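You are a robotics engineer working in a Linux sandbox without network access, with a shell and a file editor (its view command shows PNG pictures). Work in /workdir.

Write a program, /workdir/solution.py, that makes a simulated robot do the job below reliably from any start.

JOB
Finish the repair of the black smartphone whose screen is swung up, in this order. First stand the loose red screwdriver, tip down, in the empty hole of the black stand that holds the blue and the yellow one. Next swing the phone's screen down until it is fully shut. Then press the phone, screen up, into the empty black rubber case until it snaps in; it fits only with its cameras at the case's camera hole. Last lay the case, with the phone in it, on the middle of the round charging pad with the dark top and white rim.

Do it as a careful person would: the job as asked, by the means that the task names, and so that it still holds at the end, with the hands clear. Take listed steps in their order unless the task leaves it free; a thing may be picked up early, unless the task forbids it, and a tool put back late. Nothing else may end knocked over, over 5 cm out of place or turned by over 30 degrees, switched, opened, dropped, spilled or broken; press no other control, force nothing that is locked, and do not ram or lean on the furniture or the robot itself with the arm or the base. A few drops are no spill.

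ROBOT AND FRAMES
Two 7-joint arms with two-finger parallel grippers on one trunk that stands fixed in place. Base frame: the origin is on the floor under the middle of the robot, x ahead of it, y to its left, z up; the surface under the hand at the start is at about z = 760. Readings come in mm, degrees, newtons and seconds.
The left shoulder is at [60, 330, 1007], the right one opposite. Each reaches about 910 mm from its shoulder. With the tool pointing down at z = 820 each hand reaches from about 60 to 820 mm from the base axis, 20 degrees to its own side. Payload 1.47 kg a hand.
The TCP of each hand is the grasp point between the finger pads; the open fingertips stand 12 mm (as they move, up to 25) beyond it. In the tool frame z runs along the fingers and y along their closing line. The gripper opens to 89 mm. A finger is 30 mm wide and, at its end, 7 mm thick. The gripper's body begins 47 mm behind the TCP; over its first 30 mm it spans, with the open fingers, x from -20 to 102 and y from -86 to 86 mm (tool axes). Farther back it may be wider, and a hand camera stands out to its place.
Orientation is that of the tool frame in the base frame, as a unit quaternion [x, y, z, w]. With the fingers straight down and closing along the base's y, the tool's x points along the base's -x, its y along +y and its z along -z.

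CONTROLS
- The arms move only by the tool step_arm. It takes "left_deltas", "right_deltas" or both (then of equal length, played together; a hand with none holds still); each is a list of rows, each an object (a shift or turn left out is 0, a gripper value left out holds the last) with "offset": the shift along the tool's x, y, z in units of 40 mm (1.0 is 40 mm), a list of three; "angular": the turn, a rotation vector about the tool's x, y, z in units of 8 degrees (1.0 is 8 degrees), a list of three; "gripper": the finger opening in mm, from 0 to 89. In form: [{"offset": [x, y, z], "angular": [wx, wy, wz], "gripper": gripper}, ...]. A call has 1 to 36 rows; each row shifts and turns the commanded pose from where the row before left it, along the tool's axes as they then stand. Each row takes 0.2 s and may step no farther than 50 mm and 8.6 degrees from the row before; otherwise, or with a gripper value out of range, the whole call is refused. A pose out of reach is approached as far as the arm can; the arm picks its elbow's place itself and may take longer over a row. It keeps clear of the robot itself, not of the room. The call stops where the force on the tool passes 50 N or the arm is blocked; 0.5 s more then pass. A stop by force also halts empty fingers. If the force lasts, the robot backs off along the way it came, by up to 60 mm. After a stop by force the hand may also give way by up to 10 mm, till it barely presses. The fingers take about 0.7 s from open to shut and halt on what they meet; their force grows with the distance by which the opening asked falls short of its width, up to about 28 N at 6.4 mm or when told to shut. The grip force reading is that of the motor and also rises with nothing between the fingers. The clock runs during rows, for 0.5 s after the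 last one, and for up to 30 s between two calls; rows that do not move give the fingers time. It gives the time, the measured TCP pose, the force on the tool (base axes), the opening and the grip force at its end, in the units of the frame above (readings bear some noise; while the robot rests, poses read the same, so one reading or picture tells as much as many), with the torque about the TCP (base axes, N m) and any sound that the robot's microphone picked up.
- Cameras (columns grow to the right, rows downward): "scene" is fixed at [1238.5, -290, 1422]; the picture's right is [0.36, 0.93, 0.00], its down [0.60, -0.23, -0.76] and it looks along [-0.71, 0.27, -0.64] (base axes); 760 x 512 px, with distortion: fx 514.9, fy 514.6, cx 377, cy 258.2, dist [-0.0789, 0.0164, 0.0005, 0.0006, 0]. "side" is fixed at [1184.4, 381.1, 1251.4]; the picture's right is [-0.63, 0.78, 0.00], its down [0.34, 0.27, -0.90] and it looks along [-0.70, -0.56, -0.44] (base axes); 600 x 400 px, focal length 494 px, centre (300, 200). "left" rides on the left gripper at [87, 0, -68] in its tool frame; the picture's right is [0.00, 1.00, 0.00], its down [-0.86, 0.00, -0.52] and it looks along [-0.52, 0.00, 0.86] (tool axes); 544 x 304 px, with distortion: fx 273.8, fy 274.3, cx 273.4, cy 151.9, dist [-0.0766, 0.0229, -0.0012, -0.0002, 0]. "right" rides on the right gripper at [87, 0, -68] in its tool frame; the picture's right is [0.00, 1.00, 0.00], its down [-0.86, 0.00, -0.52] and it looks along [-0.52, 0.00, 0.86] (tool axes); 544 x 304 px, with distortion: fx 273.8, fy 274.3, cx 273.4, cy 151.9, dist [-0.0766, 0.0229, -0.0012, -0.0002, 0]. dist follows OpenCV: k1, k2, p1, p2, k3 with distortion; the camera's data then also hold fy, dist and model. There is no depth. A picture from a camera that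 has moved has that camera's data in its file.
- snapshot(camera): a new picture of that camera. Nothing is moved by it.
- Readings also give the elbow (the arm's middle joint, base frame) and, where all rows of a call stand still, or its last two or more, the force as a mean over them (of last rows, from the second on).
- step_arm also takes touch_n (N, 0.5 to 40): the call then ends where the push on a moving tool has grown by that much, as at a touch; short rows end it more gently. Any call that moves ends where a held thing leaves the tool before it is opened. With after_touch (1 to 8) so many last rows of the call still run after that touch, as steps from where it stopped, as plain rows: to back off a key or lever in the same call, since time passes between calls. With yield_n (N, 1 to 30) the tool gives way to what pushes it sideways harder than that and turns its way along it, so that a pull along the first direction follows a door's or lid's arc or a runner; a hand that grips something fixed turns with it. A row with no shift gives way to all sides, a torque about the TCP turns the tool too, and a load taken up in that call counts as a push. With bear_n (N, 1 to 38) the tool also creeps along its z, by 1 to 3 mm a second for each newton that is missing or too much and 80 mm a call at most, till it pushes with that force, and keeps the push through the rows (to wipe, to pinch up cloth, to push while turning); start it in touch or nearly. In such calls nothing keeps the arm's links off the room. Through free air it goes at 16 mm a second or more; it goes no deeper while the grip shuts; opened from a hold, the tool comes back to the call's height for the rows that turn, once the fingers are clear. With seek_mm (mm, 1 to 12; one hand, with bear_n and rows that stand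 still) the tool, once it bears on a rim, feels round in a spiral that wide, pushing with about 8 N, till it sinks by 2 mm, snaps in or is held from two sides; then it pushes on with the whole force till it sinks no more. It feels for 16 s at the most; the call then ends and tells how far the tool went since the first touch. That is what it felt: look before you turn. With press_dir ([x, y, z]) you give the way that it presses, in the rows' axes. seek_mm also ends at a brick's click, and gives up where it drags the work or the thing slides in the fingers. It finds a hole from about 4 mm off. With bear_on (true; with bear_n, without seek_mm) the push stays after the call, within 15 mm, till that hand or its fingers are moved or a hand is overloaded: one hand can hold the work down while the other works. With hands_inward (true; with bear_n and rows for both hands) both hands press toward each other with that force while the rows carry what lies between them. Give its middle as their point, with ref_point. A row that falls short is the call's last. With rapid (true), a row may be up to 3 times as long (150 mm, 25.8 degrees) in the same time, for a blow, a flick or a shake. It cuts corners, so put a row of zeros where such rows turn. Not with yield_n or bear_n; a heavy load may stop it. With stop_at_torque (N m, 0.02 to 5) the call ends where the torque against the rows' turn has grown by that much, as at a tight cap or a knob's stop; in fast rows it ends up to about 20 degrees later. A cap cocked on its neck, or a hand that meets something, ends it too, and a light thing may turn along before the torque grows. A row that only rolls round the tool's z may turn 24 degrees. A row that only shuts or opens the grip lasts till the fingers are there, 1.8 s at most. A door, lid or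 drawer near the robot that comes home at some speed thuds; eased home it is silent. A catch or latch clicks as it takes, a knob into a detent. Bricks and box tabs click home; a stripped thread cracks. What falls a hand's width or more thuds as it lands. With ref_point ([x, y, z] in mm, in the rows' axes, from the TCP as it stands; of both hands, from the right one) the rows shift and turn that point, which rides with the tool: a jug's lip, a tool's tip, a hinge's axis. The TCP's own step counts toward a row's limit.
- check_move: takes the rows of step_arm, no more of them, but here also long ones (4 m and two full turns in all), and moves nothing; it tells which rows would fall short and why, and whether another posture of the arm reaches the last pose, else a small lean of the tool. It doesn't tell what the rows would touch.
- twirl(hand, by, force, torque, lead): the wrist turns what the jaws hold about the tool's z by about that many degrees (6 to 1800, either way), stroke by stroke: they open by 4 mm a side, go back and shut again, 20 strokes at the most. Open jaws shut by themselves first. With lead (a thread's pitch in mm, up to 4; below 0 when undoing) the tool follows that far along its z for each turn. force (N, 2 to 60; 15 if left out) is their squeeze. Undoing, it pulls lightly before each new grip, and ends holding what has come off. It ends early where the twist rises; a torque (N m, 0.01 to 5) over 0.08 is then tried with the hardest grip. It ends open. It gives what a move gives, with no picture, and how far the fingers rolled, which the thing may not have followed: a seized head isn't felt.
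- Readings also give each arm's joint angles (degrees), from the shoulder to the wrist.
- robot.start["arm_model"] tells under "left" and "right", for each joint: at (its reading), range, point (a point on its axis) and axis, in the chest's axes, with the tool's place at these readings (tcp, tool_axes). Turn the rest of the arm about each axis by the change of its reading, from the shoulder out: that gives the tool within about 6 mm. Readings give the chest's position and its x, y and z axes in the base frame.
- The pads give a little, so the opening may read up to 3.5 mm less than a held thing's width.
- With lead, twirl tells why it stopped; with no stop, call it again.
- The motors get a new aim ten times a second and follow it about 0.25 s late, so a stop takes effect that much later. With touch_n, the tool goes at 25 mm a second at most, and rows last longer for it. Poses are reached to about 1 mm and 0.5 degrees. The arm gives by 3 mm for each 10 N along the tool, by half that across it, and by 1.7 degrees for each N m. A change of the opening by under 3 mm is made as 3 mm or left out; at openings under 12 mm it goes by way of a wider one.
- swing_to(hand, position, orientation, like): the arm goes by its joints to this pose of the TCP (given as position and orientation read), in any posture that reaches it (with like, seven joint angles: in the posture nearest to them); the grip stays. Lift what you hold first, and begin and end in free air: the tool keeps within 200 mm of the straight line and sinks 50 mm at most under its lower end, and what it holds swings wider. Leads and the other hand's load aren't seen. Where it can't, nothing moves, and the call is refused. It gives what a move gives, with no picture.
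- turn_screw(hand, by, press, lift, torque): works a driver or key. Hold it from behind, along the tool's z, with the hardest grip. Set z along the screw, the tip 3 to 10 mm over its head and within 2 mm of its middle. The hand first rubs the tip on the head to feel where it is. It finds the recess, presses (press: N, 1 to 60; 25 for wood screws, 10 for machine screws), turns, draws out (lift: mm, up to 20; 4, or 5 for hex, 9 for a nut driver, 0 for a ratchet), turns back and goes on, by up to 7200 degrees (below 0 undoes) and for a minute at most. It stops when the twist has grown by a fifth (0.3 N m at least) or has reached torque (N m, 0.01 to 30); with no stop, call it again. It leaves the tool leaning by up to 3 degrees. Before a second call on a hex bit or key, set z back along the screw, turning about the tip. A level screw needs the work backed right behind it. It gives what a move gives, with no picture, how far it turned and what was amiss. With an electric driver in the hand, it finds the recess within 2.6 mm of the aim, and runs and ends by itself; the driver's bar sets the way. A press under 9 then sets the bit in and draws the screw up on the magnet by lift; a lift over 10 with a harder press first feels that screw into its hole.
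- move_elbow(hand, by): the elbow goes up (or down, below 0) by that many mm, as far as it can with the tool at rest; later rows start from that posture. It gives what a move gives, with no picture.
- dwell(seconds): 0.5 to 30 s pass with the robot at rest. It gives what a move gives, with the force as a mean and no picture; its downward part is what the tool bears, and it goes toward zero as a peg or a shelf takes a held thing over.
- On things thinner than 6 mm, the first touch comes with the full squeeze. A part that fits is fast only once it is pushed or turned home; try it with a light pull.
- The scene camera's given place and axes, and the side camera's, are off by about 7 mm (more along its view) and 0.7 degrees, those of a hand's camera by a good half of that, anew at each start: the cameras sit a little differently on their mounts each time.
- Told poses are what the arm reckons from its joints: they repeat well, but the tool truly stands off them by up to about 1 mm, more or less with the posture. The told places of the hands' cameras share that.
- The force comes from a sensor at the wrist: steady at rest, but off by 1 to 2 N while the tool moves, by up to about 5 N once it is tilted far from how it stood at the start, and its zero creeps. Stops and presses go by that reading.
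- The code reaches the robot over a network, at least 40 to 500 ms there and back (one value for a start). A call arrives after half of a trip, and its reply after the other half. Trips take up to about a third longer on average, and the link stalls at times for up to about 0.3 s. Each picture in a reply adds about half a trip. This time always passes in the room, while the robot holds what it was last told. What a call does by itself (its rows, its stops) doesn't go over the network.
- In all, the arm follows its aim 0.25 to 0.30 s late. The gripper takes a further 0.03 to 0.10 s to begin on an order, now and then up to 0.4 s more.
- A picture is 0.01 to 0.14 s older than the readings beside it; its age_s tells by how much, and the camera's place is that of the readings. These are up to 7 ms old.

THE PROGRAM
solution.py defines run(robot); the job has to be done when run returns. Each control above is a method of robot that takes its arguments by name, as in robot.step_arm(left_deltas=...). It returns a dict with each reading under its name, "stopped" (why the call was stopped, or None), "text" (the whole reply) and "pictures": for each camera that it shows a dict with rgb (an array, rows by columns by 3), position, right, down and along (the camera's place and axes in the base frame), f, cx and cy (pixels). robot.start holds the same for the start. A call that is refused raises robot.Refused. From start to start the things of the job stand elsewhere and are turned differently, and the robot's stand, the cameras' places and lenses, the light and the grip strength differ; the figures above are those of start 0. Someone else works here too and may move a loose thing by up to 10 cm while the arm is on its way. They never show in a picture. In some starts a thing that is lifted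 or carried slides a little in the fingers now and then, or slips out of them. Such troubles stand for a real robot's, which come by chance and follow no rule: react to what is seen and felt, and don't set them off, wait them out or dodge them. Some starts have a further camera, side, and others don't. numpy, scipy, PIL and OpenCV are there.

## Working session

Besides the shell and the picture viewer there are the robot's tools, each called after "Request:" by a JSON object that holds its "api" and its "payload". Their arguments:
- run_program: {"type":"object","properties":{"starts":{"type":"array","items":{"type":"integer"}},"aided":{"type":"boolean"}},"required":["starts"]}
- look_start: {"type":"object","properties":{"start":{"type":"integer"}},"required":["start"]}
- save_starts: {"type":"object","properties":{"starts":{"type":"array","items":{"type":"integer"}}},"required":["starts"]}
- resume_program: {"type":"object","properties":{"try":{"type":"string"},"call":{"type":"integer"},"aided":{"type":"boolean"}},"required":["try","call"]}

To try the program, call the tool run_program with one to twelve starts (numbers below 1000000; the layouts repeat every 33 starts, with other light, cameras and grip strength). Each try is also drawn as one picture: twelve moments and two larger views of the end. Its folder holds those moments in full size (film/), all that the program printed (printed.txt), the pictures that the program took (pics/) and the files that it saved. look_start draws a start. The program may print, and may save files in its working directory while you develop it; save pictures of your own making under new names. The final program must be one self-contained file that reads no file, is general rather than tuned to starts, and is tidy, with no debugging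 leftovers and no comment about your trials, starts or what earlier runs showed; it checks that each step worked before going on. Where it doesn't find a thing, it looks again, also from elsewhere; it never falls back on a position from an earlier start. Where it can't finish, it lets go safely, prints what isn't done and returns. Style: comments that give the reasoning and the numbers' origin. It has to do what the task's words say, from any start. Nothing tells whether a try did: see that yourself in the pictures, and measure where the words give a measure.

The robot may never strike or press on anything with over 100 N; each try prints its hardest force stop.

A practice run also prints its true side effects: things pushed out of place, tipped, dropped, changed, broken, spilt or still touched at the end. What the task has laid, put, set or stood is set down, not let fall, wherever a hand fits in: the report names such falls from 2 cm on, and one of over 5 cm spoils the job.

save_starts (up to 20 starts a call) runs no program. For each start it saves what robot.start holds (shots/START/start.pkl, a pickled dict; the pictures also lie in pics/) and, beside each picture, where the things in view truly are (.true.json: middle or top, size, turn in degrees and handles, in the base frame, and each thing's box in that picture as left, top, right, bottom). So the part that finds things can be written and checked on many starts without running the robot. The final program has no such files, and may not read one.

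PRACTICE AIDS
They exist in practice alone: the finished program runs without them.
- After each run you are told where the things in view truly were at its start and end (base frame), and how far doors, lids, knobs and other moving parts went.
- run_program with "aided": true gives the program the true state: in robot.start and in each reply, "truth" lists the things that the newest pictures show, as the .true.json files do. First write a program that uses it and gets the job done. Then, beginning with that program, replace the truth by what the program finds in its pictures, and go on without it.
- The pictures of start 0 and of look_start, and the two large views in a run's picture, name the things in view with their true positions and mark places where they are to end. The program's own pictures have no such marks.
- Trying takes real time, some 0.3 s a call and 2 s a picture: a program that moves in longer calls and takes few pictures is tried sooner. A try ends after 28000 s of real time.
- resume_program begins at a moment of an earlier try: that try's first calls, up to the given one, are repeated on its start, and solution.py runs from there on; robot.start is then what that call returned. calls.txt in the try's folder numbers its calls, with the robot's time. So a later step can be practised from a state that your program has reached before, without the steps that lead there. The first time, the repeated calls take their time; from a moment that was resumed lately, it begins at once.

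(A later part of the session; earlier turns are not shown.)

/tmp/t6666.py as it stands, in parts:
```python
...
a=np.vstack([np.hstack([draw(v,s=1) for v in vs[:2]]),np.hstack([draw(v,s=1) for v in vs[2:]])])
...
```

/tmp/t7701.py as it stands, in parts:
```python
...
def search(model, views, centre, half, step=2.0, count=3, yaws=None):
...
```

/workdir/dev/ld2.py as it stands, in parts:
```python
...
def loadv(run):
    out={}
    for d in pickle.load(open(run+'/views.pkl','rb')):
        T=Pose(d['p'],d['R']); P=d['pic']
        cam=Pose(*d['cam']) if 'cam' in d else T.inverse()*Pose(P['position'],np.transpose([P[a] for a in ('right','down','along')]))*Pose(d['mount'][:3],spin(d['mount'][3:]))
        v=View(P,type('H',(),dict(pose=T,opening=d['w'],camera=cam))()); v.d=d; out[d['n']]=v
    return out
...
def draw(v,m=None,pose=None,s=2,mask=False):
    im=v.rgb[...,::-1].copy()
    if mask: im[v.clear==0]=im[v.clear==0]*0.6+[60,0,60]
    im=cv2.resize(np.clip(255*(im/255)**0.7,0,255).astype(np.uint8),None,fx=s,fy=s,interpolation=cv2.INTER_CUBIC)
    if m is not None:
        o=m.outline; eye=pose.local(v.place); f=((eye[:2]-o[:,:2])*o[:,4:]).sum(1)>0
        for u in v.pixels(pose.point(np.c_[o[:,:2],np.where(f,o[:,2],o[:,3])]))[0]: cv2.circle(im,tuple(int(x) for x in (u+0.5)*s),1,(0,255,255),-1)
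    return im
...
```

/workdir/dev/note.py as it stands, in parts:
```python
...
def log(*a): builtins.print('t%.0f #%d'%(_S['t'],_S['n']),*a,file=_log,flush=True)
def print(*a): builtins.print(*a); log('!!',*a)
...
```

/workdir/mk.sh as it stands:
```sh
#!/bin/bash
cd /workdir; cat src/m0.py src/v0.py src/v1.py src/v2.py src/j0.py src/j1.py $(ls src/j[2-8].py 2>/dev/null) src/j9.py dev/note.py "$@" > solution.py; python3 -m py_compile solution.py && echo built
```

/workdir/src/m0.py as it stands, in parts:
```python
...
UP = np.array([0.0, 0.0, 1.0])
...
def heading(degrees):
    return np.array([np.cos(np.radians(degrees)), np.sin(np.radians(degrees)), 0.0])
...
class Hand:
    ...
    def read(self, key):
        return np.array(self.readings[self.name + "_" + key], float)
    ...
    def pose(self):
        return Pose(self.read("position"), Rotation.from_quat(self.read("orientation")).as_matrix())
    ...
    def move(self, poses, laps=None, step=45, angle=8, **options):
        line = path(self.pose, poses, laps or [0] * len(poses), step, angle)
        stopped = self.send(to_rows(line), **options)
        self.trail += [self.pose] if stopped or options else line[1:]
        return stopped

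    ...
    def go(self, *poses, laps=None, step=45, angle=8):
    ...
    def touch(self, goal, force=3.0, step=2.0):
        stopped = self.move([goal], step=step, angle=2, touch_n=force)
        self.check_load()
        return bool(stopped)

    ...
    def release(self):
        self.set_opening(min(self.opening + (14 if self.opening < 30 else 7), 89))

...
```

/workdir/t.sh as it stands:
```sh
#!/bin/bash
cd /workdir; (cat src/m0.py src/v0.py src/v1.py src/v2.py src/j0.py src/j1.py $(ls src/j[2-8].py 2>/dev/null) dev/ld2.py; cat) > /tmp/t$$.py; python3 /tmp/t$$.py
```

View /workdir/v/a.png

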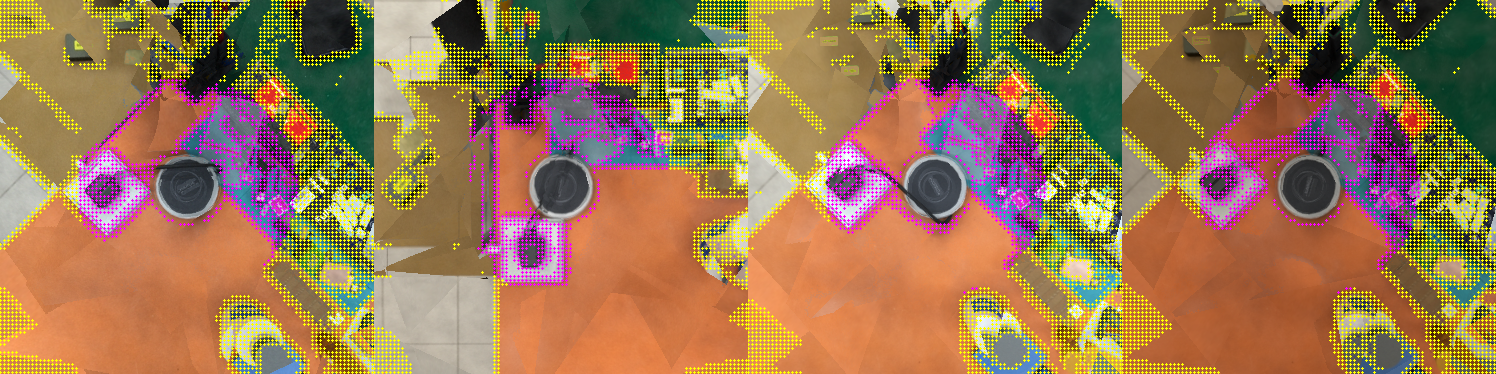

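```bash
cd /workdir && sed -i "s/^SEED=0; WHAT='pc'.*/SEED=0; WHAT='d'; P_RANGE=(5,60); C_RANGE=(10,300); D_RANGE=(40,400)/" dev/x_drop.py && ./mk.sh dev/x_drop.py
```

```text
built
```

Request:
{"api": "run_program", "payload": {"starts": [15,21,25,28,29,30], "aided": true}}

```text
start 15: the program ran to its end; ended at 656 s after 326 calls; force stops 0; side effects: none; picture: runs/034_start15/film.png
truly, at the start (base frame, mm): red precision screwdriver middle [310.0, 350.0, 766.0], turned -90.0 degrees; front driver stand hole top [462.0, -40.0, 764.0], turned -90.0 degrees; phone screen middle [388.0, 211.0, 804.0], turned to 95.0 degrees (shut 0.0, open 115.0); black phone case middle [298.0, 9.0, 765.0], turned -72.0 degrees; charging pad top [632.0, 70.0, 770.0], turned 174.0 degrees; blue precision screwdriver middle [492.0, -38.0, 819.0], turned -90.0 degrees; yellow precision screwdriver middle [520.0, -38.0, 819.0], turned -90.0 degrees; black driver stand middle [490.0, -40.0, 781.0], turned -90.0 degrees; black speaker module middle [458.0, 85.0, 772.0], turned -152.0 degrees; red phone battery middle [453.0, 84.0, 768.0], turned -94.0 degrees; opened phone middle [464.0, 83.0, 767.0], turned -94.0 degrees; grey loudspeaker middle [520.0, 50.0, 763.0], turned -90.0 degrees; black card tray middle [482.0, 413.0, 772.0], turned -19.0 degrees; flat screen pouch middle [464.0, 84.0, 762.0], turned -89.0 degrees; clear zip bag middle [540.0, 57.0, 765.0], its own corners [[469.0, 61.0, 775.0], [502.0, -4.0, 767.0], [612.0, 52.0, 761.0], [578.0, 118.0, 763.0]], 100% lying open; white paper slip middle [461.0, 420.0, 760.0], its own corners [[424.0, 491.0, 760.0], [413.0, 356.0, 760.0], [497.0, 349.0, 760.0], [508.0, 485.0, 760.0]],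 100% lying open
truly, at the end (base frame, mm): red precision screwdriver middle [467.0, -43.0, 818.0], turned -28.0 degrees; front driver stand hole top [462.0, -40.0, 764.0], turned -90.0 degrees; phone screen middle [633.0, 70.0, 778.0], turned to -0.0 degrees (shut 0.0, open 115.0); black phone case middle [633.0, 70.0, 775.0], turned 85.0 degrees; charging pad top [619.0, 64.0, 770.0], turned -178.0 degrees; right mouse button middle [349.0, 540.0, 780.0], slid to -0.0 (shut 0.0, open 1.0); black computer mouse middle [324.0, 523.0, 777.0], turned -112.0 degrees; left mouse button middle [321.0, 551.0, 781.0], slid to -0.0 (shut 0.0, open 1.0); microscope head middle [438.0, 741.0, 972.0], slid to -0.0 (shut 0.0, open 50.0); patterned cloth scrap middle [320.0, 499.0, 760.0], its own corners [[305.0, 575.0, 760.0], [251.0, 464.0, 760.0], [334.0, 424.0, 760.0], [388.0, 535.0, 760.0]], 100% lying open; black card tray middle [482.0, 413.0, 772.0], turned -19.0 degrees; stripped phone chassis middle [479.0, 455.0, 769.0], turned -88.0 degrees; green main board middle [489.0, 461.0, 772.0], turned -110.0 degrees; white paper slip middle [461.0, 420.0, 760.0], its own corners [[424.0, 491.0, 760.0], [413.0, 356.0, 760.0], [497.0, 349.0, 760.0], [508.0, 485.0, 760.0]], 100% lying open; black back cover middle [470.0, 437.0, 763.0], turned -86.0 degrees; red tweezers arm middle [359.0, 616.0, 764.0], turned to 2.6 degrees (shut 0.0, open 3.0)
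truly, parts that move: phone screen turns from 0 (shut) to 115 (open) degrees: 95 at the start, -0 to 95 on the way, -0 at the end; battery connector turns from 0 (shut) to 45 (open) degrees: 0 at the start, 0 to 0 on the way, 0 at the end; screen connector turns from 0 (shut) to 45 (open) degrees: 0 at the start, 0 to 0 on the way, 0 at the end; right mouse button slides from 0 (shut) to 1 (open) mm: -0 at the start, -0 to -0 on the way, -0 at the end; left mouse button slides from 0 (shut) to 1 (open) mm: -0 at the start, -0 to -0 on the way, -0 at the end; microscope head slides from 0 (shut) to 50 (open) mm: -0 at the start, -0 to -0 on the way, -0 at the end; red tweezers arm turns from 0 (shut) to 3 (open) degrees: 2.6 at the start, 2.6 to 2.6 on the way, 2.6 at the end; case side button slides from 0 (shut) to 1 (open) mm: -0 at the start, -0 to -0 on the way, -0 at the end
Trying to stand the red screwdriver in its hole: the red screwdriver slipped out of the fingers.
Trying to press the phone into its case: the phone has shifted in the fingers.
Trying to press the phone into its case: the shut phone slipped out of the fingers.
Trying to press the phone into its case: the shut phone slipped out of the fingers.
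Trying to lay the case on the charging pad: the case isn't flat on the middle of the pad.

start 21: the program ran to its end; ended at 1310 s after 656 calls; force stops 7, the hardest at 227 N; side effects: foil scrap tipped; driver on the floor; foil scrap was pushed out of place; picture: runs/034_start21/film.png
truly, at the start (base frame, mm): red precision screwdriver middle [573.0, 205.0, 766.0], turned -135.0 degrees; front driver stand hole top [404.0, -178.0, 764.0], turned -135.0 degrees; phone screen middle [530.0, 52.0, 804.0], turned to 95.0 degrees (shut 0.0, open 115.0); black phone case middle [314.0, -41.0, 765.0], turned 56.0 degrees; charging pad top [603.0, -219.0, 770.0], turned 35.0 degrees; yellow precision screwdriver middle [447.0, -218.0, 819.0], turned -135.0 degrees; blue precision screwdriver middle [428.0, -198.0, 819.0], turned -135.0 degrees; clear zip bag middle [530.0, -162.0, 766.0], its own corners [[484.0, -108.0, 775.0], [461.0, -178.0, 769.0], [575.0, -217.0, 760.0], [601.0, -147.0, 762.0]], 100% lying open; grey loudspeaker middle [509.0, -155.0, 763.0], turned -135.0 degrees; black driver stand middle [424.0, -198.0, 781.0], turned -135.0 degrees; black speaker module middle [490.0, -87.0, 772.0], turned 163.0 degrees; black sub board middle [544.0, -133.0, 762.0], turned -135.0 degrees; opened phone middle [493.0, -92.0, 767.0], turned -139.0 degrees; grey earpiece flex middle [561.0, -150.0, 762.0], turned -135.0 degrees; red phone battery middle [486.0, -84.0, 768.0], turned -139.0 degrees; flat screen pouch middle [494.0, -91.0, 762.0], turned -134.0 degrees
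truly, at the end (base frame, mm): red precision screwdriver middle [259.0, 728.0, 6.0], turned 20.0 degrees; front driver stand hole top [404.0, -178.0, 764.0], turned -135.0 degrees; phone screen middle [530.0, 52.0, 804.0], turned to 95.3 degrees (shut 0.0, open 115.0); black phone case middle [314.0, -41.0, 765.0], turned 56.0 degrees; charging pad top [603.0, -219.0, 770.0], turned 35.0 degrees; yellow precision screwdriver middle [447.0, -218.0, 819.0], turned -135.0 degrees; blue precision screwdriver middle [428.0, -198.0, 819.0], turned -135.0 degrees; black driver stand middle [424.0, -198.0, 781.0], turned -135.0 degrees; wireless charging pad plug middle [601.0, -346.0, 772.0], turned -135.0 degrees; salmon soldering mat middle [546.0, 620.0, 761.0], turned -135.0 degrees; blue repaired board middle [608.0, 594.0, 764.0], turned -123.0 degrees
truly, parts that move: phone screen turns from 0 (shut) to 115 (open) degrees: 95 at the start, 95 to 95.3 on the way, 95.3 at the end; screen connector turns from 0 (shut) to 45 (open) degrees: 0 at the start, 0 to 0 on the way, 0 at the end; battery connector turns from 0 (shut) to 45 (open) degrees: 0 at the start, 0 to 0 on the way, 0 at the end; right mouse button slides from 0 (shut) to 1 (open) mm: -0 at the start, -0 to -0 on the way, -0 at the end; left mouse button slides from 0 (shut) to 1 (open) mm: -0 at the start, -0 to -0 on the way, -0 at the end; mouse wheel turns from 0 (shut) to 360 (open) degrees: -0 at the start, -0 to -0 on the way, -0 at the end; microscope head slides from 0 (shut) to 50 (open) mm: -0 at the start, -0 to -0 on the way, 0 at the end; steel tweezers arm turns from 0 (shut) to 3 (open) degrees: 2.6 at the start, 2.6 to 2.6 on the way, 2.6 at the end
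Trying to stand the red screwdriver in its hole: the red screwdriver slipped out of the fingers.
Trying to stand the red screwdriver in its hole: the red screwdriver is nowhere to be seen.
Trying to stand the red screwdriver in its hole: the red screwdriver is nowhere to be seen.
Trying to stand the red screwdriver in its hole: the left arm was stopped in row 1 (left hand): the arm was blocked (hand on something outside); the commanded pose is now the measured one.
Trying to stand the red screwdriver in its hole: the left arm fell short.
Trying to stand the red screwdriver in its hole: the red screwdriver is nowhere to be seen.
Trying to stand the red screwdriver in its hole: the red screwdriver is nowhere to be seen.
Trying to stand the red screwdriver in its hole: the red screwdriver is nowhere to be seen.
Trying to stand the red screwdriver in its hole: the red screwdriver is nowhere to be seen.
Trying to stand the red screwdriver in its hole: the left arm fell short.
Not done: stand the red screwdriver in its hole; shut the phone's screen; press the phone into its case; lay the case on the charging pad.

start 25: the program ran to its end; ended at 361 s after 184 calls; force stops 0; side effects: none; picture: runs/034_start25/film.png
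truly, at the start (base frame, mm): red precision screwdriver middle [608.0, 241.0, 766.0], turned -135.0 degrees; front driver stand hole top [440.0, -143.0, 764.0], turned -135.0 degrees; phone screen middle [565.0, 88.0, 804.0], turned to 95.0 degrees (shut 0.0, open 115.0); black phone case middle [421.0, 30.0, 765.0], turned -46.0 degrees; charging pad top [637.0, -187.0, 770.0], turned 125.0 degrees; blue precision screwdriver middle [463.0, -163.0, 819.0], turned -135.0 degrees; yellow precision screwdriver middle [483.0, -182.0, 819.0], turned -135.0 degrees; black driver stand middle [460.0, -163.0, 781.0], turned -135.0 degrees; grey loudspeaker middle [544.0, -120.0, 763.0], turned -135.0 degrees; wireless charging pad cord middle [606.0, -209.0, 785.0]; clear zip bag middle [565.0, -127.0, 766.0], its own corners [[519.0, -72.0, 774.0], [494.0, -141.0, 769.0], [611.0, -183.0, 761.0], [624.0, -119.0, 775.0]], 100% lying open; case side button middle [430.0, 77.0, 765.0], slid to -0.0 (shut 0.0, open 1.0); black speaker module middle [525.0, -51.0, 772.0], turned 163.0 degrees; opened phone middle [528.0, -56.0, 767.0], turned -139.0 degrees; red phone battery middle [521.0, -49.0, 768.0], turned -139.0 degrees; black phone battery middle [535.0, 122.0, 763.0], turned -143.0 degrees
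truly, at the end (base frame, mm): red precision screwdriver middle [439.0, -144.0, 819.0], turned -128.0 degrees; front driver stand hole top [440.0, -143.0, 764.0], turned -135.0 degrees; phone screen middle [637.0, -186.0, 778.0], turned to -0.0 degrees (shut 0.0, open 115.0); black phone case middle [637.0, -186.0, 775.0], turned 24.0 degrees; charging pad top [620.0, -181.0, 770.0], turned 139.0 degrees; yellow precision screwdriver middle [483.0, -182.0, 819.0], turned -135.0 degrees; blue precision screwdriver middle [463.0, -163.0, 819.0], turned -135.0 degrees; black driver stand middle [460.0, -163.0, 781.0], turned -135.0 degrees; wireless charging pad plug middle [636.0, -311.0, 772.0], turned -135.0 degrees
truly, parts that move: phone screen turns from 0 (shut) to 115 (open) degrees: 95 at the start, -0 to 95 on the way, -0 at the end; case side button slides from 0 (shut) to 1 (open) mm: -0 at the start, -0 to -0 on the way, -0 at the end; battery connector turns from 0 (shut) to 45 (open) degrees: 0 at the start, 0 to 0 on the way, 0 at the end; screen connector turns from 0 (shut) to 45 (open) degrees: 0 at the start, 0 to 0 on the way, 0 at the end; right mouse button slides from 0 (shut) to 1 (open) mm: -0 at the start, -0 to -0 on the way, -0 at the end; left mouse button slides from 0 (shut) to 1 (open) mm: -0 at the start, -0 to -0 on the way, -0 at the end; mouse wheel turns from 0 (shut) to 360 (open) degrees: -0 at the start, -0 to -0 on the way, -0 at the end; alcohol pump dish slides from 0 (shut) to 6 (open) mm: -0 at the start, -0 to -0 on the way, -0 at the end
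Trying to stand the red screwdriver in its hole: the red screwdriver slipped out of the fingers.

start 28: the program ran to its end; ended at 537 s after 289 calls; force stops 0; side effects: driver on the floor; driver was dropped, not set down; picture: runs/034_start28/film.png
truly, at the start (base frame, mm): red precision screwdriver middle [260.0, 550.0, 766.0], turned -90.0 degrees; front driver stand hole top [412.0, 160.0, 764.0], turned -90.0 degrees; phone screen middle [338.0, 411.0, 804.0], turned to 95.0 degrees (shut 0.0, open 115.0); black phone case middle [300.0, 205.0, 765.0], turned -83.0 degrees; charging pad top [581.0, 274.0, 770.0], turned 38.0 degrees; yellow precision screwdriver middle [470.0, 162.0, 819.0], turned -90.0 degrees; blue precision screwdriver middle [442.0, 162.0, 819.0], turned -90.0 degrees; masking tape piece middle [438.0, 452.0, 777.0], turned -90.0 degrees; masking tape piece middle [438.0, 474.0, 777.0], turned -90.0 degrees; masking tape piece middle [451.0, 448.0, 777.0], turned -90.0 degrees; taped screen pouch middle [439.0, 460.0, 773.0], turned -89.0 degrees; navy screen pouch middle [430.0, 464.0, 766.0], turned -88.0 degrees; silver bubble pouch middle [414.0, 463.0, 761.0], turned -88.0 degrees; screen connector middle [320.0, 422.0, 764.0], turned to 0.0 degrees (shut 0.0, open 45.0); battery connector middle [317.0, 400.0, 764.0], turned to 0.0 degrees (shut 0.0, open 45.0); black button flex middle [506.0, 440.0, 762.0], turned -90.0 degrees
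truly, at the end (base frame, mm): red precision screwdriver middle [252.0, 426.0, 6.0], turned 148.0 degrees; front driver stand hole top [412.0, 160.0, 764.0], turned -90.0 degrees; phone screen middle [348.0, 399.0, 801.0], turned to 115.0 degrees (shut 0.0, open 115.0); black phone case middle [300.0, 205.0, 765.0], turned -83.0 degrees; charging pad top [581.0, 274.0, 770.0], turned 38.0 degrees; masking tape piece middle [438.0, 452.0, 777.0], turned -90.0 degrees; masking tape piece middle [438.0, 474.0, 777.0], turned -90.0 degrees; masking tape piece middle [451.0, 448.0, 777.0], turned -90.0 degrees; taped screen pouch middle [439.0, 460.0, 773.0], turned -89.0 degrees; screen connector middle [319.0, 412.0, 764.0], turned to 0.0 degrees (shut 0.0, open 45.0); battery connector middle [315.0, 390.0, 764.0], turned to 0.0 degrees (shut 0.0, open 45.0); navy screen pouch middle [430.0, 464.0, 766.0], turned -88.0 degrees; black smartphone middle [299.0, 407.0, 763.0], turned -100.0 degrees; silver bubble pouch middle [414.0, 463.0, 761.0], turned -88.0 degrees; black phone battery middle [290.0, 406.0, 763.0], turned -100.0 degrees; brown flex cable middle [470.0, 357.0, 762.0], turned -90.0 degrees
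truly, parts that move: phone screen turns from 0 (shut) to 115 (open) degrees: 95 at the start, 84.1 to 115 on the way, 115 at the end; screen connector turns from 0 (shut) to 45 (open) degrees: 0 at the start, 0 to 0 on the way, 0 at the end; battery connector turns from 0 (shut) to 45 (open) degrees: 0 at the start, 0 to 0 on the way, 0 at the end; case side button slides from 0 (shut) to 1 (open) mm: -0 at the start, -0 to -0 on the way, -0 at the end; right mouse button slides from 0 (shut) to 1 (open) mm: -0 at the start, -0 to -0 on the way, -0 at the end; left mouse button slides from 0 (shut) to 1 (open) mm: -0 at the start, -0 to -0 on the way, -0 at the end; mouse wheel turns from 0 (shut) to 360 (open) degrees: -0 at the start, -0 to -0 on the way, -0 at the end; phone power key slides from 0 (shut) to 1 (open) mm: -0 at the start, -0 to -0 on the way, -0 at the end
Trying to stand the red screwdriver in its hole: the red screwdriver slipped out of the fingers.
Trying to stand the red screwdriver in its hole: the fingers shut to 0 mm, not on the red screwdriver.
Trying to stand the red screwdriver in its hole: the fingers shut to 0 mm, not on the red screwdriver.
Trying to stand the red screwdriver in its hole: the fingers shut to 0 mm, not on the red screwdriver.
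Trying to stand the red screwdriver in its hole: the fingers shut to 0 mm, not on the red screwdriver.
Trying to stand the red screwdriver in its hole: the fingers shut to 0 mm, not on the red screwdriver.
Trying to stand the red screwdriver in its hole: the fingers shut to 0 mm, not on the red screwdriver.
Trying to stand the red screwdriver in its hole: the fingers shut to 0 mm, not on the red screwdriver.
Trying to stand the red screwdriver in its hole: the screwdriver didn't go into the hole.
Trying to stand the red screwdriver in its hole: the screwdriver's tip missed the hole.
Not done: stand the red screwdriver in its hole; shut the phone's screen; press the phone into its case; lay the case on the charging pad.

start 29: the program ran to its end; ended at 1465 s after 589 calls; force stops 0; side effects: driver was dropped, not set down; picture: runs/034_start29/film.png
truly, at the start (base frame, mm): red precision screwdriver middle [608.0, 241.0, 766.0], turned -135.0 degrees; front driver stand hole top [440.0, -143.0, 764.0], turned -135.0 degrees; phone screen middle [565.0, 88.0, 804.0], turned to 95.0 degrees (shut 0.0, open 115.0); black phone case middle [365.0, -23.0, 765.0], turned -65.0 degrees; charging pad top [639.0, -184.0, 770.0], turned 36.0 degrees; blue precision screwdriver middle [463.0, -163.0, 819.0], turned -135.0 degrees; yellow precision screwdriver middle [483.0, -182.0, 819.0], turned -135.0 degrees; black driver stand middle [460.0, -163.0, 781.0], turned -135.0 degrees; grey loudspeaker middle [544.0, -120.0, 763.0], turned -135.0 degrees; black speaker module middle [525.0, -51.0, 772.0], turned 163.0 degrees; red phone battery middle [521.0, -49.0, 768.0], turned -139.0 degrees; opened phone middle [528.0, -56.0, 767.0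], turned -139.0 degrees; clear zip bag middle [566.0, -126.0, 766.0], its own corners [[521.0, -71.0, 775.0], [495.0, -140.0, 770.0], [610.0, -182.0, 761.0], [624.0, -118.0, 774.0]], 100% lying open; flat screen pouch middle [529.0, -56.0, 762.0], turned -134.0 degrees; black phone battery middle [535.0, 122.0, 763.0], turned -143.0 degrees; black sub board middle [579.0, -98.0, 762.0], turned -135.0 degrees
truly, at the end (base frame, mm): red precision screwdriver middle [562.0, 50.0, 770.0], turned 154.0 degrees; front driver stand hole top [440.0, -143.0, 764.0], turned -135.0 degrees; phone screen middle [575.0, 78.0, 801.0], turned to 115.0 degrees (shut 0.0, open 115.0); black phone case middle [365.0, -23.0, 765.0], turned -65.0 degrees; charging pad top [639.0, -184.0, 770.0], turned 36.0 degrees; yellow precision screwdriver middle [483.0, -182.0, 819.0], turned -135.0 degrees; blue precision screwdriver middle [463.0, -163.0, 819.0], turned -135.0 degrees; square processor chip middle [604.0, 569.0, 763.0], turned -127.0 degrees; black driver stand middle [460.0, -163.0, 781.0], turned -135.0 degrees; black memory chip middle [605.0, 600.0, 763.0], turned -104.0 degrees; wireless charging pad plug middle [636.0, -311.0, 772.0], turned -135.0 degrees
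truly, parts that move: phone screen turns from 0 (shut) to 115 (open) degrees: 95 at the start, 95 to 115 on the way, 115 at the end; battery connector turns from 0 (shut) to 45 (open) degrees: 0 at the start, 0 to 0 on the way, 0 at the end; screen connector turns from 0 (shut) to 45 (open) degrees: 0 at the start, 0 to 0 on the way, 0 at the end; case side button slides from 0 (shut) to 1 (open) mm: -0 at the start, -0 to -0 on the way, -0 at the end; right mouse button slides from 0 (shut) to 1 (open) mm: -0 at the start, -0 to -0 on the way, -0 at the end; left mouse button slides from 0 (shut) to 1 (open) mm: -0 at the start, -0 to -0 on the way, -0 at the end; mouse wheel turns from 0 (shut) to 360 (open) degrees: -0 at the start, -0 to -0 on the way, -0 at the end; phone power key slides from 0 (shut) to 1 (open) mm: -0 at the start, -0 to -0 on the way, -0 at the end
Trying to stand the red screwdriver in its hole: the red screwdriver slipped out of the fingers.
Trying to stand the red screwdriver in its hole: the red screwdriver slipped out of the fingers.
Trying to stand the red screwdriver in its hole: the red screwdriver is not where it was.
Trying to stand the red screwdriver in its hole: the red screwdriver is nowhere to be seen.
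Trying to stand the red screwdriver in its hole: the red screwdriver is nowhere to be seen.
Trying to stand the red screwdriver in its hole: the left arm fell short.
Trying to stand the red screwdriver in its hole: the red screwdriver is nowhere to be seen.
Trying to stand the red screwdriver in its hole: the red screwdriver is nowhere to be seen.
Trying to stand the red screwdriver in its hole: the left arm fell short.
Trying to stand the red screwdriver in its hole: the red screwdriver is nowhere to be seen.
Not done: stand the red screwdriver in its hole; shut the phone's screen; press the phone into its case; lay the case on the charging pad.

start 30: the program ran to its end; ended at 1492 s after 696 calls; force stops 7, the hardest at 206 N; side effects: steel tweezers was pushed out of place; red tweezers was pushed out of place; microscope was pushed out of place; toothbrush was pushed out of place; driver was dropped, not set down; picture: runs/034_start30/film.png
truly, at the start (base frame, mm): red precision screwdriver middle [573.0, 205.0, 766.0], turned -135.0 degrees; front driver stand hole top [404.0, -178.0, 764.0], turned -135.0 degrees; phone screen middle [530.0, 52.0, 804.0], turned to 95.0 degrees (shut 0.0, open 115.0); black phone case middle [355.0, -30.0, 765.0], turned 31.0 degrees; charging pad top [603.0, -219.0, 770.0], turned 35.0 degrees; yellow precision screwdriver middle [447.0, -218.0, 819.0], turned -135.0 degrees; blue precision screwdriver middle [428.0, -198.0, 819.0], turned -135.0 degrees; wireless charging pad cord middle [617.0, -255.0, 782.0]; wireless charging pad plug middle [601.0, -346.0, 772.0], turned -135.0 degrees; wireless charging pad middle [603.0, -219.0, 765.0], turned 35.0 degrees; clear zip bag middle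 [530.0, -162.0, 766.0], its own corners [[484.0, -107.0, 774.0], [461.0, -177.0, 769.0], [575.0, -217.0, 761.0], [591.0, -153.0, 775.0]], 100% lying open; grey loudspeaker middle [509.0, -155.0, 763.0], turned -135.0 degrees; black driver stand middle [424.0, -198.0, 781.0], turned -135.0 degrees; grey earpiece flex middle [561.0, -150.0, 762.0], turned -135.0 degrees; black sub board middle [544.0, -133.0, 762.0], turned -135.0 degrees; small chip card middle [581.0, -137.0, 762.0], turned -135.0 degrees
truly, at the end (base frame, mm): red precision screwdriver middle [472.0, -105.0, 776.0], turned 34.0 degrees; front driver stand hole top [404.0, -178.0, 764.0], turned -135.0 degrees; phone screen middle [530.0, 52.0, 804.0], turned to 95.0 degrees (shut 0.0, open 115.0); black phone case middle [355.0, -30.0, 765.0], turned 31.0 degrees; charging pad top [603.0, -219.0, 770.0], turned 35.0 degrees; yellow precision screwdriver middle [447.0, -218.0, 819.0], turned -135.0 degrees; blue precision screwdriver middle [428.0, -198.0, 819.0], turned -135.0 degrees; square processor chip middle [569.0, 534.0, 763.0], turned -127.0 degrees; black driver stand middle [424.0, -198.0, 781.0], turned -135.0 degrees; black memory chip middle [570.0, 564.0, 763.0], turned -104.0 degrees; wireless charging pad plug middle [601.0, -346.0, 772.0], turned -135.0 degrees; salmon soldering mat middle [546.0, 620.0, 761.0], turned -135.0 degrees; blue repaired board middle [608.0, 594.0, 764.0], turned -123.0 degrees
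truly, parts that move: phone screen turns from 0 (shut) to 115 (open) degrees: 95 at the start, 95 to 95 on the way, 95 at the end; screen connector turns from 0 (shut) to 45 (open) degrees: 0 at the start, 0 to 0 on the way, 0 at the end; battery connector turns from 0 (shut) to 45 (open) degrees: 0 at the start, 0 to 0 on the way, 0 at the end; right mouse button slides from 0 (shut) to 1 (open) mm: -0 at the start, -0 to -0 on the way, -0 at the end; left mouse button slides from 0 (shut) to 1 (open) mm: -0 at the start, -0 to -0 on the way, -0 at the end; mouse wheel turns from 0 (shut) to 360 (open) degrees: -0 at the start, -0 to -0 on the way, -0 at the end; microscope head slides from 0 (shut) to 50 (open) mm: -0 at the start, -0 to -0 on the way, -0 at the end; red tweezers arm turns from 0 (shut) to 3 (open) degrees: 2.6 at the start, 2.6 to 2.6 on the way, 2.6 at the end
Trying to stand the red screwdriver in its hole: the red screwdriver slipped out of the fingers.
Trying to stand the red screwdriver in its hole: the left arm was stopped in row 1 (left hand): the arm was blocked (hand on something outside); the commanded pose is now the measured one.
Trying to stand the red screwdriver in its hole: the left arm fell short.
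Trying to stand the red screwdriver in its hole: the left arm fell short.
Trying to stand the red screwdriver in its hole: the red screwdriver is nowhere to be seen.
Trying to stand the red screwdriver in its hole: the red screwdriver is nowhere to be seen.
Trying to stand the red screwdriver in its hole: the red screwdriver is nowhere to be seen.
Trying to stand the red screwdriver in its hole: the red screwdriver is nowhere to be seen.
Trying to stand the red screwdriver in its hole: the red screwdriver is nowhere to be seen.
Trying to stand the red screwdriver in its hole: the red screwdriver is nowhere to be seen.
Not done: stand the red screwdriver in its hole; shut the phone's screen; press the phone into its case; lay the case on the charging pad.
```

```bash
cd /workdir; for s in 21 30; do echo == $s; sed -n '/DROP/,$p' runs/034_start$s/log.txt | grep -v -E "posture|sockets|driver stand|refused" | sed -E 's/  +/ /g; s/\[ /[/g; s/ \]/]/g; s/ red screwdriver \[/ [/' | cut -c1-150 | head -24; done
```

```text
== 21
t83 #40 DROP red screwdriver 261.08836255381414 [82.6 246.9 143.3]
t84 #41 heard thud
t85 #42 heard thud, thud
t85 #42 !! Trying to stand the red screwdriver in its hole: the red screwdriver slipped out of the fingers.
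t109 #55 recognise [493.6 -63.7 758.5] yaw -149.0 ERR [234.3 -791.9 758.5] -79.0 tilt 90/-4 2 0.3 0.39
t119 #59 recognise [487.5 -58.1 764.3] yaw -139.2 ERR [228.6 -786. 764.3] -69.2 tilt 90/1 2 0.31 0.91
t150 #77 guess [505. -70. 760.] yaw -168.0 ERR [246. -798. 760.] -98.0 tilt 90/0 0.37 0.17
t150 #77 guess [792.5 357.5 760.] yaw 124.0 ERR [533.5 -370.5 760.] -166.0 tilt 90/0 0.28 0.24
t150 #77 guess [532.5 305. 760.] yaw 36.0 ERR [273.5 -423. 760.] 106.0 tilt 90/0 0.27 0.06
t164 #78 STOP stopped (left hand): the force on the tool passed its limit at 110 N (the readings are from after th
t179 #93 recognise [484.6 -108.9 765.2] yaw 40.3 ERR [225.6 -836.9 765.2] 110.3 tilt 90/0 2 0.36 0.52
t208 #112 guess [510. -77.5 760.] yaw -156.0 ERR [251. -805.5 760.] -86.0 tilt 90/0 0.37 0.13
t208 #112 guess [472.5 415. 760.] yaw 8.0 ERR [213.5 -313. 760.] 78.0 tilt 90/0 0.34 0.05
t208 #112 guess [792.5 360. 760.] yaw 124.0 ERR [533.5 -368. 760.] -166.0 tilt 90/0 0.33 0.28
t227 #119 recognise [797.5 356. 758.1] yaw 123.2 ERR [538.3 -371.8 758.1] -166.8 tilt 90/-2 2 0.35 0.84
t242 #124 recognise [471.5 -71.9 764.5] yaw 40.5 ERR [212.4 -799.9 764.5] 110.5 tilt 90/1 2 0.38 0.88
t242 #124 !! Trying to stand the red screwdriver in its hole: the red screwdriver is nowhere to be seen.
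t264 #133 recognise [490.4 -63. 760.9] yaw -121.2 ERR [231.3 -791. 760.9] -51.2 tilt 90/-0 2 0.31 0.4
t273 #137 recognise [487.4 -57.7 765.2] yaw -139.4 ERR [228.5 -785.6 765.2] -69.4 tilt 90/2 2 0.31 0.89
t303 #155 guess [507.5 -70. 760.] yaw -172.0 ERR [248.5 -798. 760.] -102.0 tilt 90/0 0.4 0.2
t303 #155 guess [490. 405. 760.] yaw 8.0 ERR [231. -323. 760.] 78.0 tilt 90/0 0.28 0.06
t303 #155 guess [792.5 362.5 760.] yaw 124.0 ERR [533.5 -365.5 760.] -166.0 tilt 90/0 0.26 0.17
t321 #159 recognise [471.4 -71.9 764.6] yaw 40.6 ERR [212.3 -800. 764.6] 110.6 tilt 90/1 2 0.37 0.87
t334 #164 recognise [795.8 358.9 755.1] yaw 123.3 ERR [536.7 -369. 755.1] -166.7 tilt 90/-2 2 0.36 0.85
== 30
t86 #39 DROP red screwdriver 140.85154971711725 [37. 135.6 144.2]
t87 #40 heard thud
t88 #41 !! Trying to stand the red screwdriver in its hole: the red screwdriver slipped out of the fingers.
t111 #52 recognise [472.3 -103.9 768.] yaw -56.6 ERR [0.1 1.3 -2.] -0.6 tilt 90/3 2 0.61 0.7
t121 #56 recognise [472.3 -103.5 769.5] yaw -56.2 ERR [0.1 1.8 -0.5] -0.2 tilt 90/4 2 0.58 0.69
t154 #75 guess [470. -102.5 760.] yaw -56.0 ERR [-2. 2.5 -10.] 0.0 tilt 90/0 0.47 0.34
t154 #75 guess [790. 362.5 760.] yaw 124.0 ERR [318. 467.5 -10.] -180.0 tilt 90/0 0.3 0.22
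t154 #75 guess [537.5 305. 760.] yaw 44.0 ERR [65.5 410. -10.] 100.0 tilt 90/0 0.22 0.05
t172 #79 recognise [472.5 -106.8 760.5] yaw -56.0 ERR [0.4 -1.7 -9.5] -0.0 tilt 90/1 2 0.68 0.64
t187 #85 recognise [792.8 363.4 758.7] yaw 123.2 ERR [320.7 468.4 -11.3] 179.2 tilt 90/-1 2 0.38 0.77
t216 #103 guess [472.5 -100. 760.] yaw -56.0 ERR [0.5 5. -10.] 0.0 tilt 90/0 0.65 0.5
t216 #103 guess [790. 362.5 760.] yaw 124.0 ERR [318. 467.5 -10.] -180.0 tilt 90/0 0.36 0.3
t216 #103 guess [475. 415. 760.] yaw 12.0 ERR [3. 520. -10.] 68.0 tilt 90/0 0.34 0.05
t234 #107 recognise [471.6 -103. 767.5] yaw -56.5 ERR [-0.5 2.1 -2.5] -0.5 tilt 90/2 2 0.63 0.7
t244 #111 STOP stopped in row 1 (left hand): the arm was blocked (hand on something outside); the commanded pose is
t244 #111 !! Trying to stand the red screwdriver in its hole: the left arm was stopped in row 1 (left hand): the arm was blocked (hand on something ou
t262 #120 recognise [472.2 -103.7 768.] yaw -56.7 ERR [0.1 1.5 -2.] -0.7 tilt 90/2 2 0.61 0.71
t272 #124 recognise [472.4 -104.2 767.8] yaw -56.3 ERR [0.2 1.1 -2.2] -0.3 tilt 90/4 2 0.61 0.69
t303 #143 guess [482.5 -120. 760.] yaw 124.0 ERR [10.5 -15. -10.] -180.0 tilt 90/0 0.39 0.32
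t303 #143 guess [790. 362.5 760.] yaw 128.0 ERR [318. 467.5 -10.] -176.0 tilt 90/0 0.33 0.28
t303 #143 guess [487.5 405. 760.] yaw 12.0 ERR [15.5 510. -10.] 68.0 tilt 90/0 0.28 0.06
t321 #147 recognise [470.3 -102.3 762.5] yaw -56.8 ERR [-1.7 2.6 -7.5] -0.8 tilt 90/-1 2 0.65 0.69
t334 #152 recognise [792.7 363.3 758.4] yaw 123.3 ERR [320.7 468.4 -11.6] 179.3 tilt 90/-1 2 0.36 0.77
t366 #170 guess [470. -102.5 760.] yaw -56.0 ERR [-2. 2.5 -10.] 0.0 tilt 90/0 0.51 0.37
```

```bash
cd /workdir && for s in 28 29; do echo == $s; sed -n '/DROP/,$p' runs/034_start$s/log.txt | grep -v -E "posture|sockets|driver stand|refused" | sed -E 's/  +/ /g; s/\[ /[/g; s/ \]/]/g; s/ red screwdriver \[/ [/' | cut -c1-150 | head -20; done; for s in 15 25; do echo == $s; grep -E "DROP|way |down|slid|laid|pad |!!" runs/034_start$s/log.txt | grep -v -E "guess|recognise" | sed -E 's/  +/ /g; s/\[ /[/g; s/ \]/]/g; s/(watch|peek|rise|seek|top|inserted|down|slid|laid|pad) [a-z ]+ \[/\1 [/; s/np.float64//g; s/([0-9]\.[0-9])[0-9]+/\1/g' | cut -c1-150; done
```

```text
== 28
t98 #51 DROP red screwdriver 253.25389455414987 [-111.6 223.6 149.5]
t100 #52 heard thud, thud
t101 #53 !! Trying to stand the red screwdriver in its hole: the red screwdriver slipped out of the fingers.
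t124 #66 recognise [310.9 506.5 757.6] yaw 96.4 ERR [1.9 -21.5 -4.4] -175.6 tilt 86/0 2 0.4 0.99
t134 #70 recognise [308.6 529.8 760.1] yaw -83.4 ERR [-0.4 1.9 -1.9] 4.6 tilt 86/1 2 0.68 0.93
t134 #70 choose left 3.6
t143 #75 close_in [308.4 531.1 760.1] yaw -83.3 ERR [-0.6 3.2 -1.9] 4.7 tilt 86/1 0.93
t144 #77 close_in [308.3 531.5 760.1] yaw -83.2 ERR [-0.7 3.6 -1.9] 4.8 tilt 86/1 0.93
t148 #80 !! Trying to stand the red screwdriver in its hole: the fingers shut to 0 mm, not on the red screwdriver.
t167 #90 recognise [309.2 528.3 765.2] yaw -83.4 ERR [0.2 0.5 3.2] 4.6 tilt 86/1 2 0.75 0.97
t167 #90 choose left 5.0
t176 #95 close_in [308.7 528.2 765.2] yaw -83.2 ERR [-0.3 0.3 3.2] 4.8 tilt 86/1 0.93
t177 #97 close_in [309.5 529. 765.2] yaw -83.0 ERR [0.4 1.1 3.2] 5.0 tilt 86/1 0.93
t182 #100 !! Trying to stand the red screwdriver in its hole: the fingers shut to 0 mm, not on the red screwdriver.
t201 #110 recognise [309. 528.1 763.2] yaw -83.3 ERR [0. 0.1 1.2] 3.7 tilt 86/1 2 0.7 0.97
t201 #110 choose left 5.01
t209 #115 close_in [308.9 527.4 763.2] yaw -83.2 ERR [-0.1 -0.5 1.2] 3.8 tilt 86/1 0.93
t210 #117 close_in [309.1 527.2 763.2] yaw -83.0 ERR [0.1 -0.7 1.2] 4.0 tilt 86/1 0.93
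t215 #120 !! Trying to stand the red screwdriver in its hole: the fingers shut to 0 mm, not on the red screwdriver.
t235 #130 recognise [309.1 527.6 762.2] yaw -83.3 ERR [0.1 -0.2 0.2] 3.7 tilt 86/1 2 0.7 0.95
== 29
t98 #39 DROP red screwdriver 367.7196217458647 [124.8 342.2 141.3]
t100 #40 heard thud, thud
t101 #41 !! Trying to stand the red screwdriver in its hole: the red screwdriver slipped out of the fingers.
t129 #53 recognise [616.6 193.8 760.1] yaw 154.2 ERR [-0.3 -0.2 0.1] 179.2 tilt 90/0 2 0.75 0.97
t129 #53 choose left 3.25
t140 #58 close_in [615.6 193.9 760.1] yaw 154.3 ERR [-1.4 -0.1 0.1] 179.3 tilt 90/0 0.93
t142 #60 close_in [615.6 193.8 760.1] yaw 154.4 ERR [-1.4 -0.2 0.1] 179.4 tilt 90/0 0.95
t154 #65 STOP stopped in row 18 (left hand): the held thing left the tool; the commanded pose is now the measured 
t154 #65 heard thud, thud
t154 #65 !! Trying to stand the red screwdriver in its hole: the red screwdriver slipped out of the fingers.
t184 #78 recognise [562.6 52.2 757.4] yaw -111.9 ERR [0.6 1.1 -6.6] -175.9 tilt 82/-1 2 0.59 0.96
t192 #79 choose right 3.13
t197 #84 close_in [561.4 46.8 757.2] yaw -112.0 ERR [-0.6 -4.3 -6.8] -176.0 tilt 82/-1 0.48
t197 #84 !! Trying to stand the red screwdriver in its hole: the red screwdriver is not where it was.
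t225 #95 recognise [536.2 -15.1 760.6] yaw 70.0 ERR [-25.7 -64.9 -3.4] 6.0 tilt 82/-2 2 0.49 0.66
t236 #99 recognise [535.4 -16.1 761.3] yaw 68.5 ERR [-26.8 -66.6 -2.7] 4.5 tilt 82/5 2 0.49 0.57
t278 #117 guess [537.5 -15. 760.] yaw 72.0 ERR [-24.5 -65. -4.] 8.0 tilt 82/0 0.42 0.25
t278 #117 guess [577.5 382.5 760.] yaw -96.0 ERR [15.5 332.5 -4.] -160.0 tilt 82/0 0.21 0.02
t278 #117 guess [565. 60. 760.] yaw -108.0 ERR [3. 10. -4.] -172.0 tilt 82/0 0.17 0.04
t298 #121 recognise [536.2 -14.5 762.4] yaw 68.4 ERR [-25.9 -64.8 -1.6] 4.4 tilt 82/3 2 0.47 0.62
== 15
t118 #54 DROP red screwdriver 228.9 [-100.7 204.6 149.7]
t120 #56 !! Trying to stand the red screwdriver in its hole: the red screwdriver slipped out of the fingers.
t334 #156 !! Trying to press the phone into its case: the phone has shifted in the fingers.
t398 #190 !! Trying to press the phone into its case: the shut phone slipped out of the fingers.
t474 #236 !! Trying to press the phone into its case: the shut phone slipped out of the fingers.
t554 #270 way [11.3, 264.0, -18.0, 0.0, 60.0, 12.0, 60.0] 0 left bottle 36.7 54.5
t571 #280 peek [630.7 67.8 760.] yaw -0.0 ERR [-1.3 -2.2 -7.] -0.0 tilt None/-0 0.9 [-1.2 -1.2 0.]
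t576 #282 down [649.5 126.7 785.4] yaw -95.8 ERR [0.5 -0.3 4.4] 0.2 tilt 7/0 True [-0.6 -0.7 15.4] [-0.2 1.1 -0.8]
t580 #284 slid [645.6 112.6 784.6] yaw -96.1 ERR [-0.4 -0.4 4.6] -0.1 tilt 7/1 True [13.7 43.5 14.6] [-0.4 0. 0.1]
t591 #292 laid [646.1 115.3 770.] yaw -96.4 ERR [0.1 -0.7 -1.] -0.4 tilt 1/0 0.0 green 0.0
t591 #292 pad [633.6 70.6 760.] yaw -0.0 ERR [-0.4 -1.4 -7.] -0.0 tilt None/-0 0.7 [45.8 -7.4 -10.]
t591 #292 !! Trying to lay the case on the charging pad: the case isn't flat on the middle of the pad.
t599 #296 laid [646.1 115.4 770.] yaw -96.5 ERR [0.1 -0.6 -1.] -0.5 tilt 1/0 0.0 green 0.0
t599 #296 pad [633.5 70.6 760.] yaw -0.0 ERR [-0.5 -1.4 -7.] -0.0 tilt None/-0 0.7 [46. -7.4 -10.]
t639 #317 slid [632.8 70.3 772.2] yaw -96.0 ERR [-0.2 0.3 -1.8] -1.0 tilt 1/0 False [-0.7 -0.3 2.2] [0. 1.6 -2.4]
t650 #325 laid [633.4 69.5 770.] yaw -95.4 ERR [0.4 -0.5 -2.] -0.4 tilt 1/0 0.0 green 266.1
t650 #325 pad [630.1 69.7 760.] yaw -0.0 ERR [11.1 5.7 -7.] -0.0 tilt None/-0 0.0 [0. -3.3 -10.]
== 25
t81 #39 DROP red screwdriver 356.5 [121.1 332.2 143.5]
t83 #41 !! Trying to stand the red screwdriver in its hole: the red screwdriver slipped out of the fingers.
t324 #161 way [5.9, 204.0, -9.0, 0.0, 60.0, 0.0, 42.0] 180 right bottle 42.3 -2.6
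t335 #171 peek [637.6 -186.4 760.] yaw 0.0 ERR [0.6 0.6 -7.] 0.0 tilt None/-0 0.9 [0.4 0.2 0.]
t340 #173 down [691.8 -162.3 769.7] yaw -156.2 ERR [-0.1 -0.3 -2.3] -0.2 tilt 0/0 True [-0.2 -0.1 -0.3] [-0.2 -0.4 -1.3]
t345 #175 slid [636.9 -186.6 770.9] yaw -155.8 ERR [-0.1 0.4 -2.1] 0.2 tilt 0/-0 False [-0.3 0. 0.9] [0. -0.1 -2.3]
t356 #183 laid [637.2 -185.9 770.] yaw -155.7 ERR [0.2 0.1 -2.] 0.3 tilt 1/0 0.0 green 276.3
t356 #183 pad [638. -186. 760.] yaw 0.0 ERR [18. -5. -7.] 0.0 tilt None/-0 0.0 [-0.7 0.4 -10.]
```

```bash
cd /workdir && python3 - <<'EOF'
import glob,re,os
for r in sorted(glob.glob('runs/*/log.txt')):
    L=open(r).read().split('\n'); out=[]; lastdrop=-99; t0=None
    for l in L:
        m=re.match(r't(\d+) #(\d+) (.*)',l)
        if not m: continue
        t=int(m[1]); s=m[3]
        if s.startswith('DROP'): lastdrop=t
        if s.startswith('close_in'): t0=t
        if s.strip().startswith('STOP'): stop=re.search(r'row (\d+)',s); st=(t,stop and stop[1])
        if 'slipped' in s and t-lastdrop>6:
            out.append('%s@+%s'%(re.search(r'the (red|shut|phone in)[a-z ]* slipped',s)[1],t-t0 if t0 else '?'))
        if 'shifted' in s: out.append('shift:'+s.split(': the ')[1][:6])
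    if out: print(r[5:-8],out)
EOF
ls runs | wc -l; ls runs | sed 's/_.*//' | uniq -c | tail -22 | tr '\n' ' '
```

```text
021_start0 ['red@+12']
022_start0 ['red@+6']
022_start2 ['shift:shut p']
023_start10 ['shift:screwd']
023_start13 ['shift:screwd']
024_start10 ['phone in@+6']
025_start10 ['phone in@+6']
028_start5 ['red@+8']
028_start6 ['shut@+10']
028_start7 ['shut@+6', 'shut@+6', 'phone in@+9']
031_start9 ['phone in@+6', 'phone in@+7', 'phone in@+8']
032_start6 ['shift:phone ']
033_start26 ['shift:phone ']
033_start27 ['phone in@+7', 'phone in@+9']
034_start15 ['shift:phone ', 'shut@+8', 'shut@+21']
034_start29 ['red@+12']
75
      1 013       1 014       8 015       1 016       1 017       1 018       1 019       1 020       1 021       2 022       2 023       2 024       4 025       1 026       1 027       6 028       1 029       1 030       8 031       6 032       6 033       6 034 
```

```bash
cd /workdir && ./t.sh <<'EOF'
ims=[]
for run,ns in (('034_start25',(171,181,183)),('034_start15',(280,323,325))):
    V=loadv('runs/'+run); k=sorted(V); row=[]
    for n in ns:
        v=V[max(x for x in k if x<=n)]; row.append(draw(v,s=1)[:, :])
    ims.append(np.hstack(row))
cv2.imwrite('v/a.png',np.vstack(ims))
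EOF
```

```text
(no output)
```

View /workdir/v/a.png

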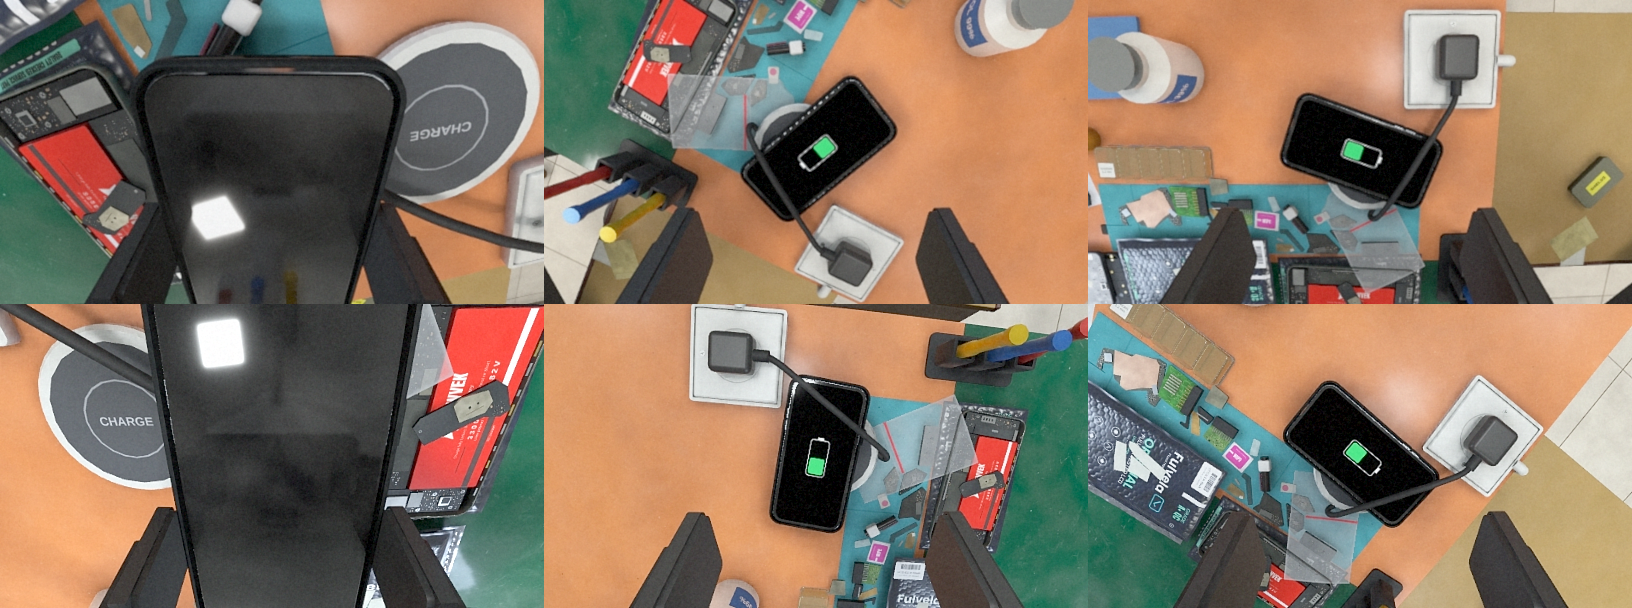

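```bash
cd /workdir && cat > dev/x_slide.py <<'EOF'
def _run(robot):
    readings=dict(robot.start)
    name='right'
    class H(Hand):
        def __init__(s): s.robot,s.name,s.readings,s.sounds,s.load,s.trail=robot,name,readings,[],None,[]
    hand=H(); k=[0]
    def st(tag,cam='scene'):
        r=robot.snapshot(camera=cam); p=_T.get('wireless charging pad',{}); c=_T.get('black phone case',{})
        log(tag,hand.pose.p,'pad',p.get('centre'),p.get('yaw'),_T.get('charging pad',{}).get('top'),'case',c.get('centre'),c.get('tilt'),hand.read('force'))
    st('start'); st('start',name); hand.go(hand.pose+1.5*UP); base=hand.pose
    for d in (15,25,35,42,48,54,60):
        hand.move([base+d*heading(204)],step=4,touch_n=4); st(d); st(d,name)
    hand.touch(base+60*heading(204)+-2.5*UP,2.5,step=1); st('down')
    hand.release(); st('release'); st('release',name)
    for z in (10,25,60): hand.go(base+60*heading(204)+z*UP); st('up%d'%z); st('up',name)
EOF
./mk.sh dev/x_slide.py
```

```text
built
```

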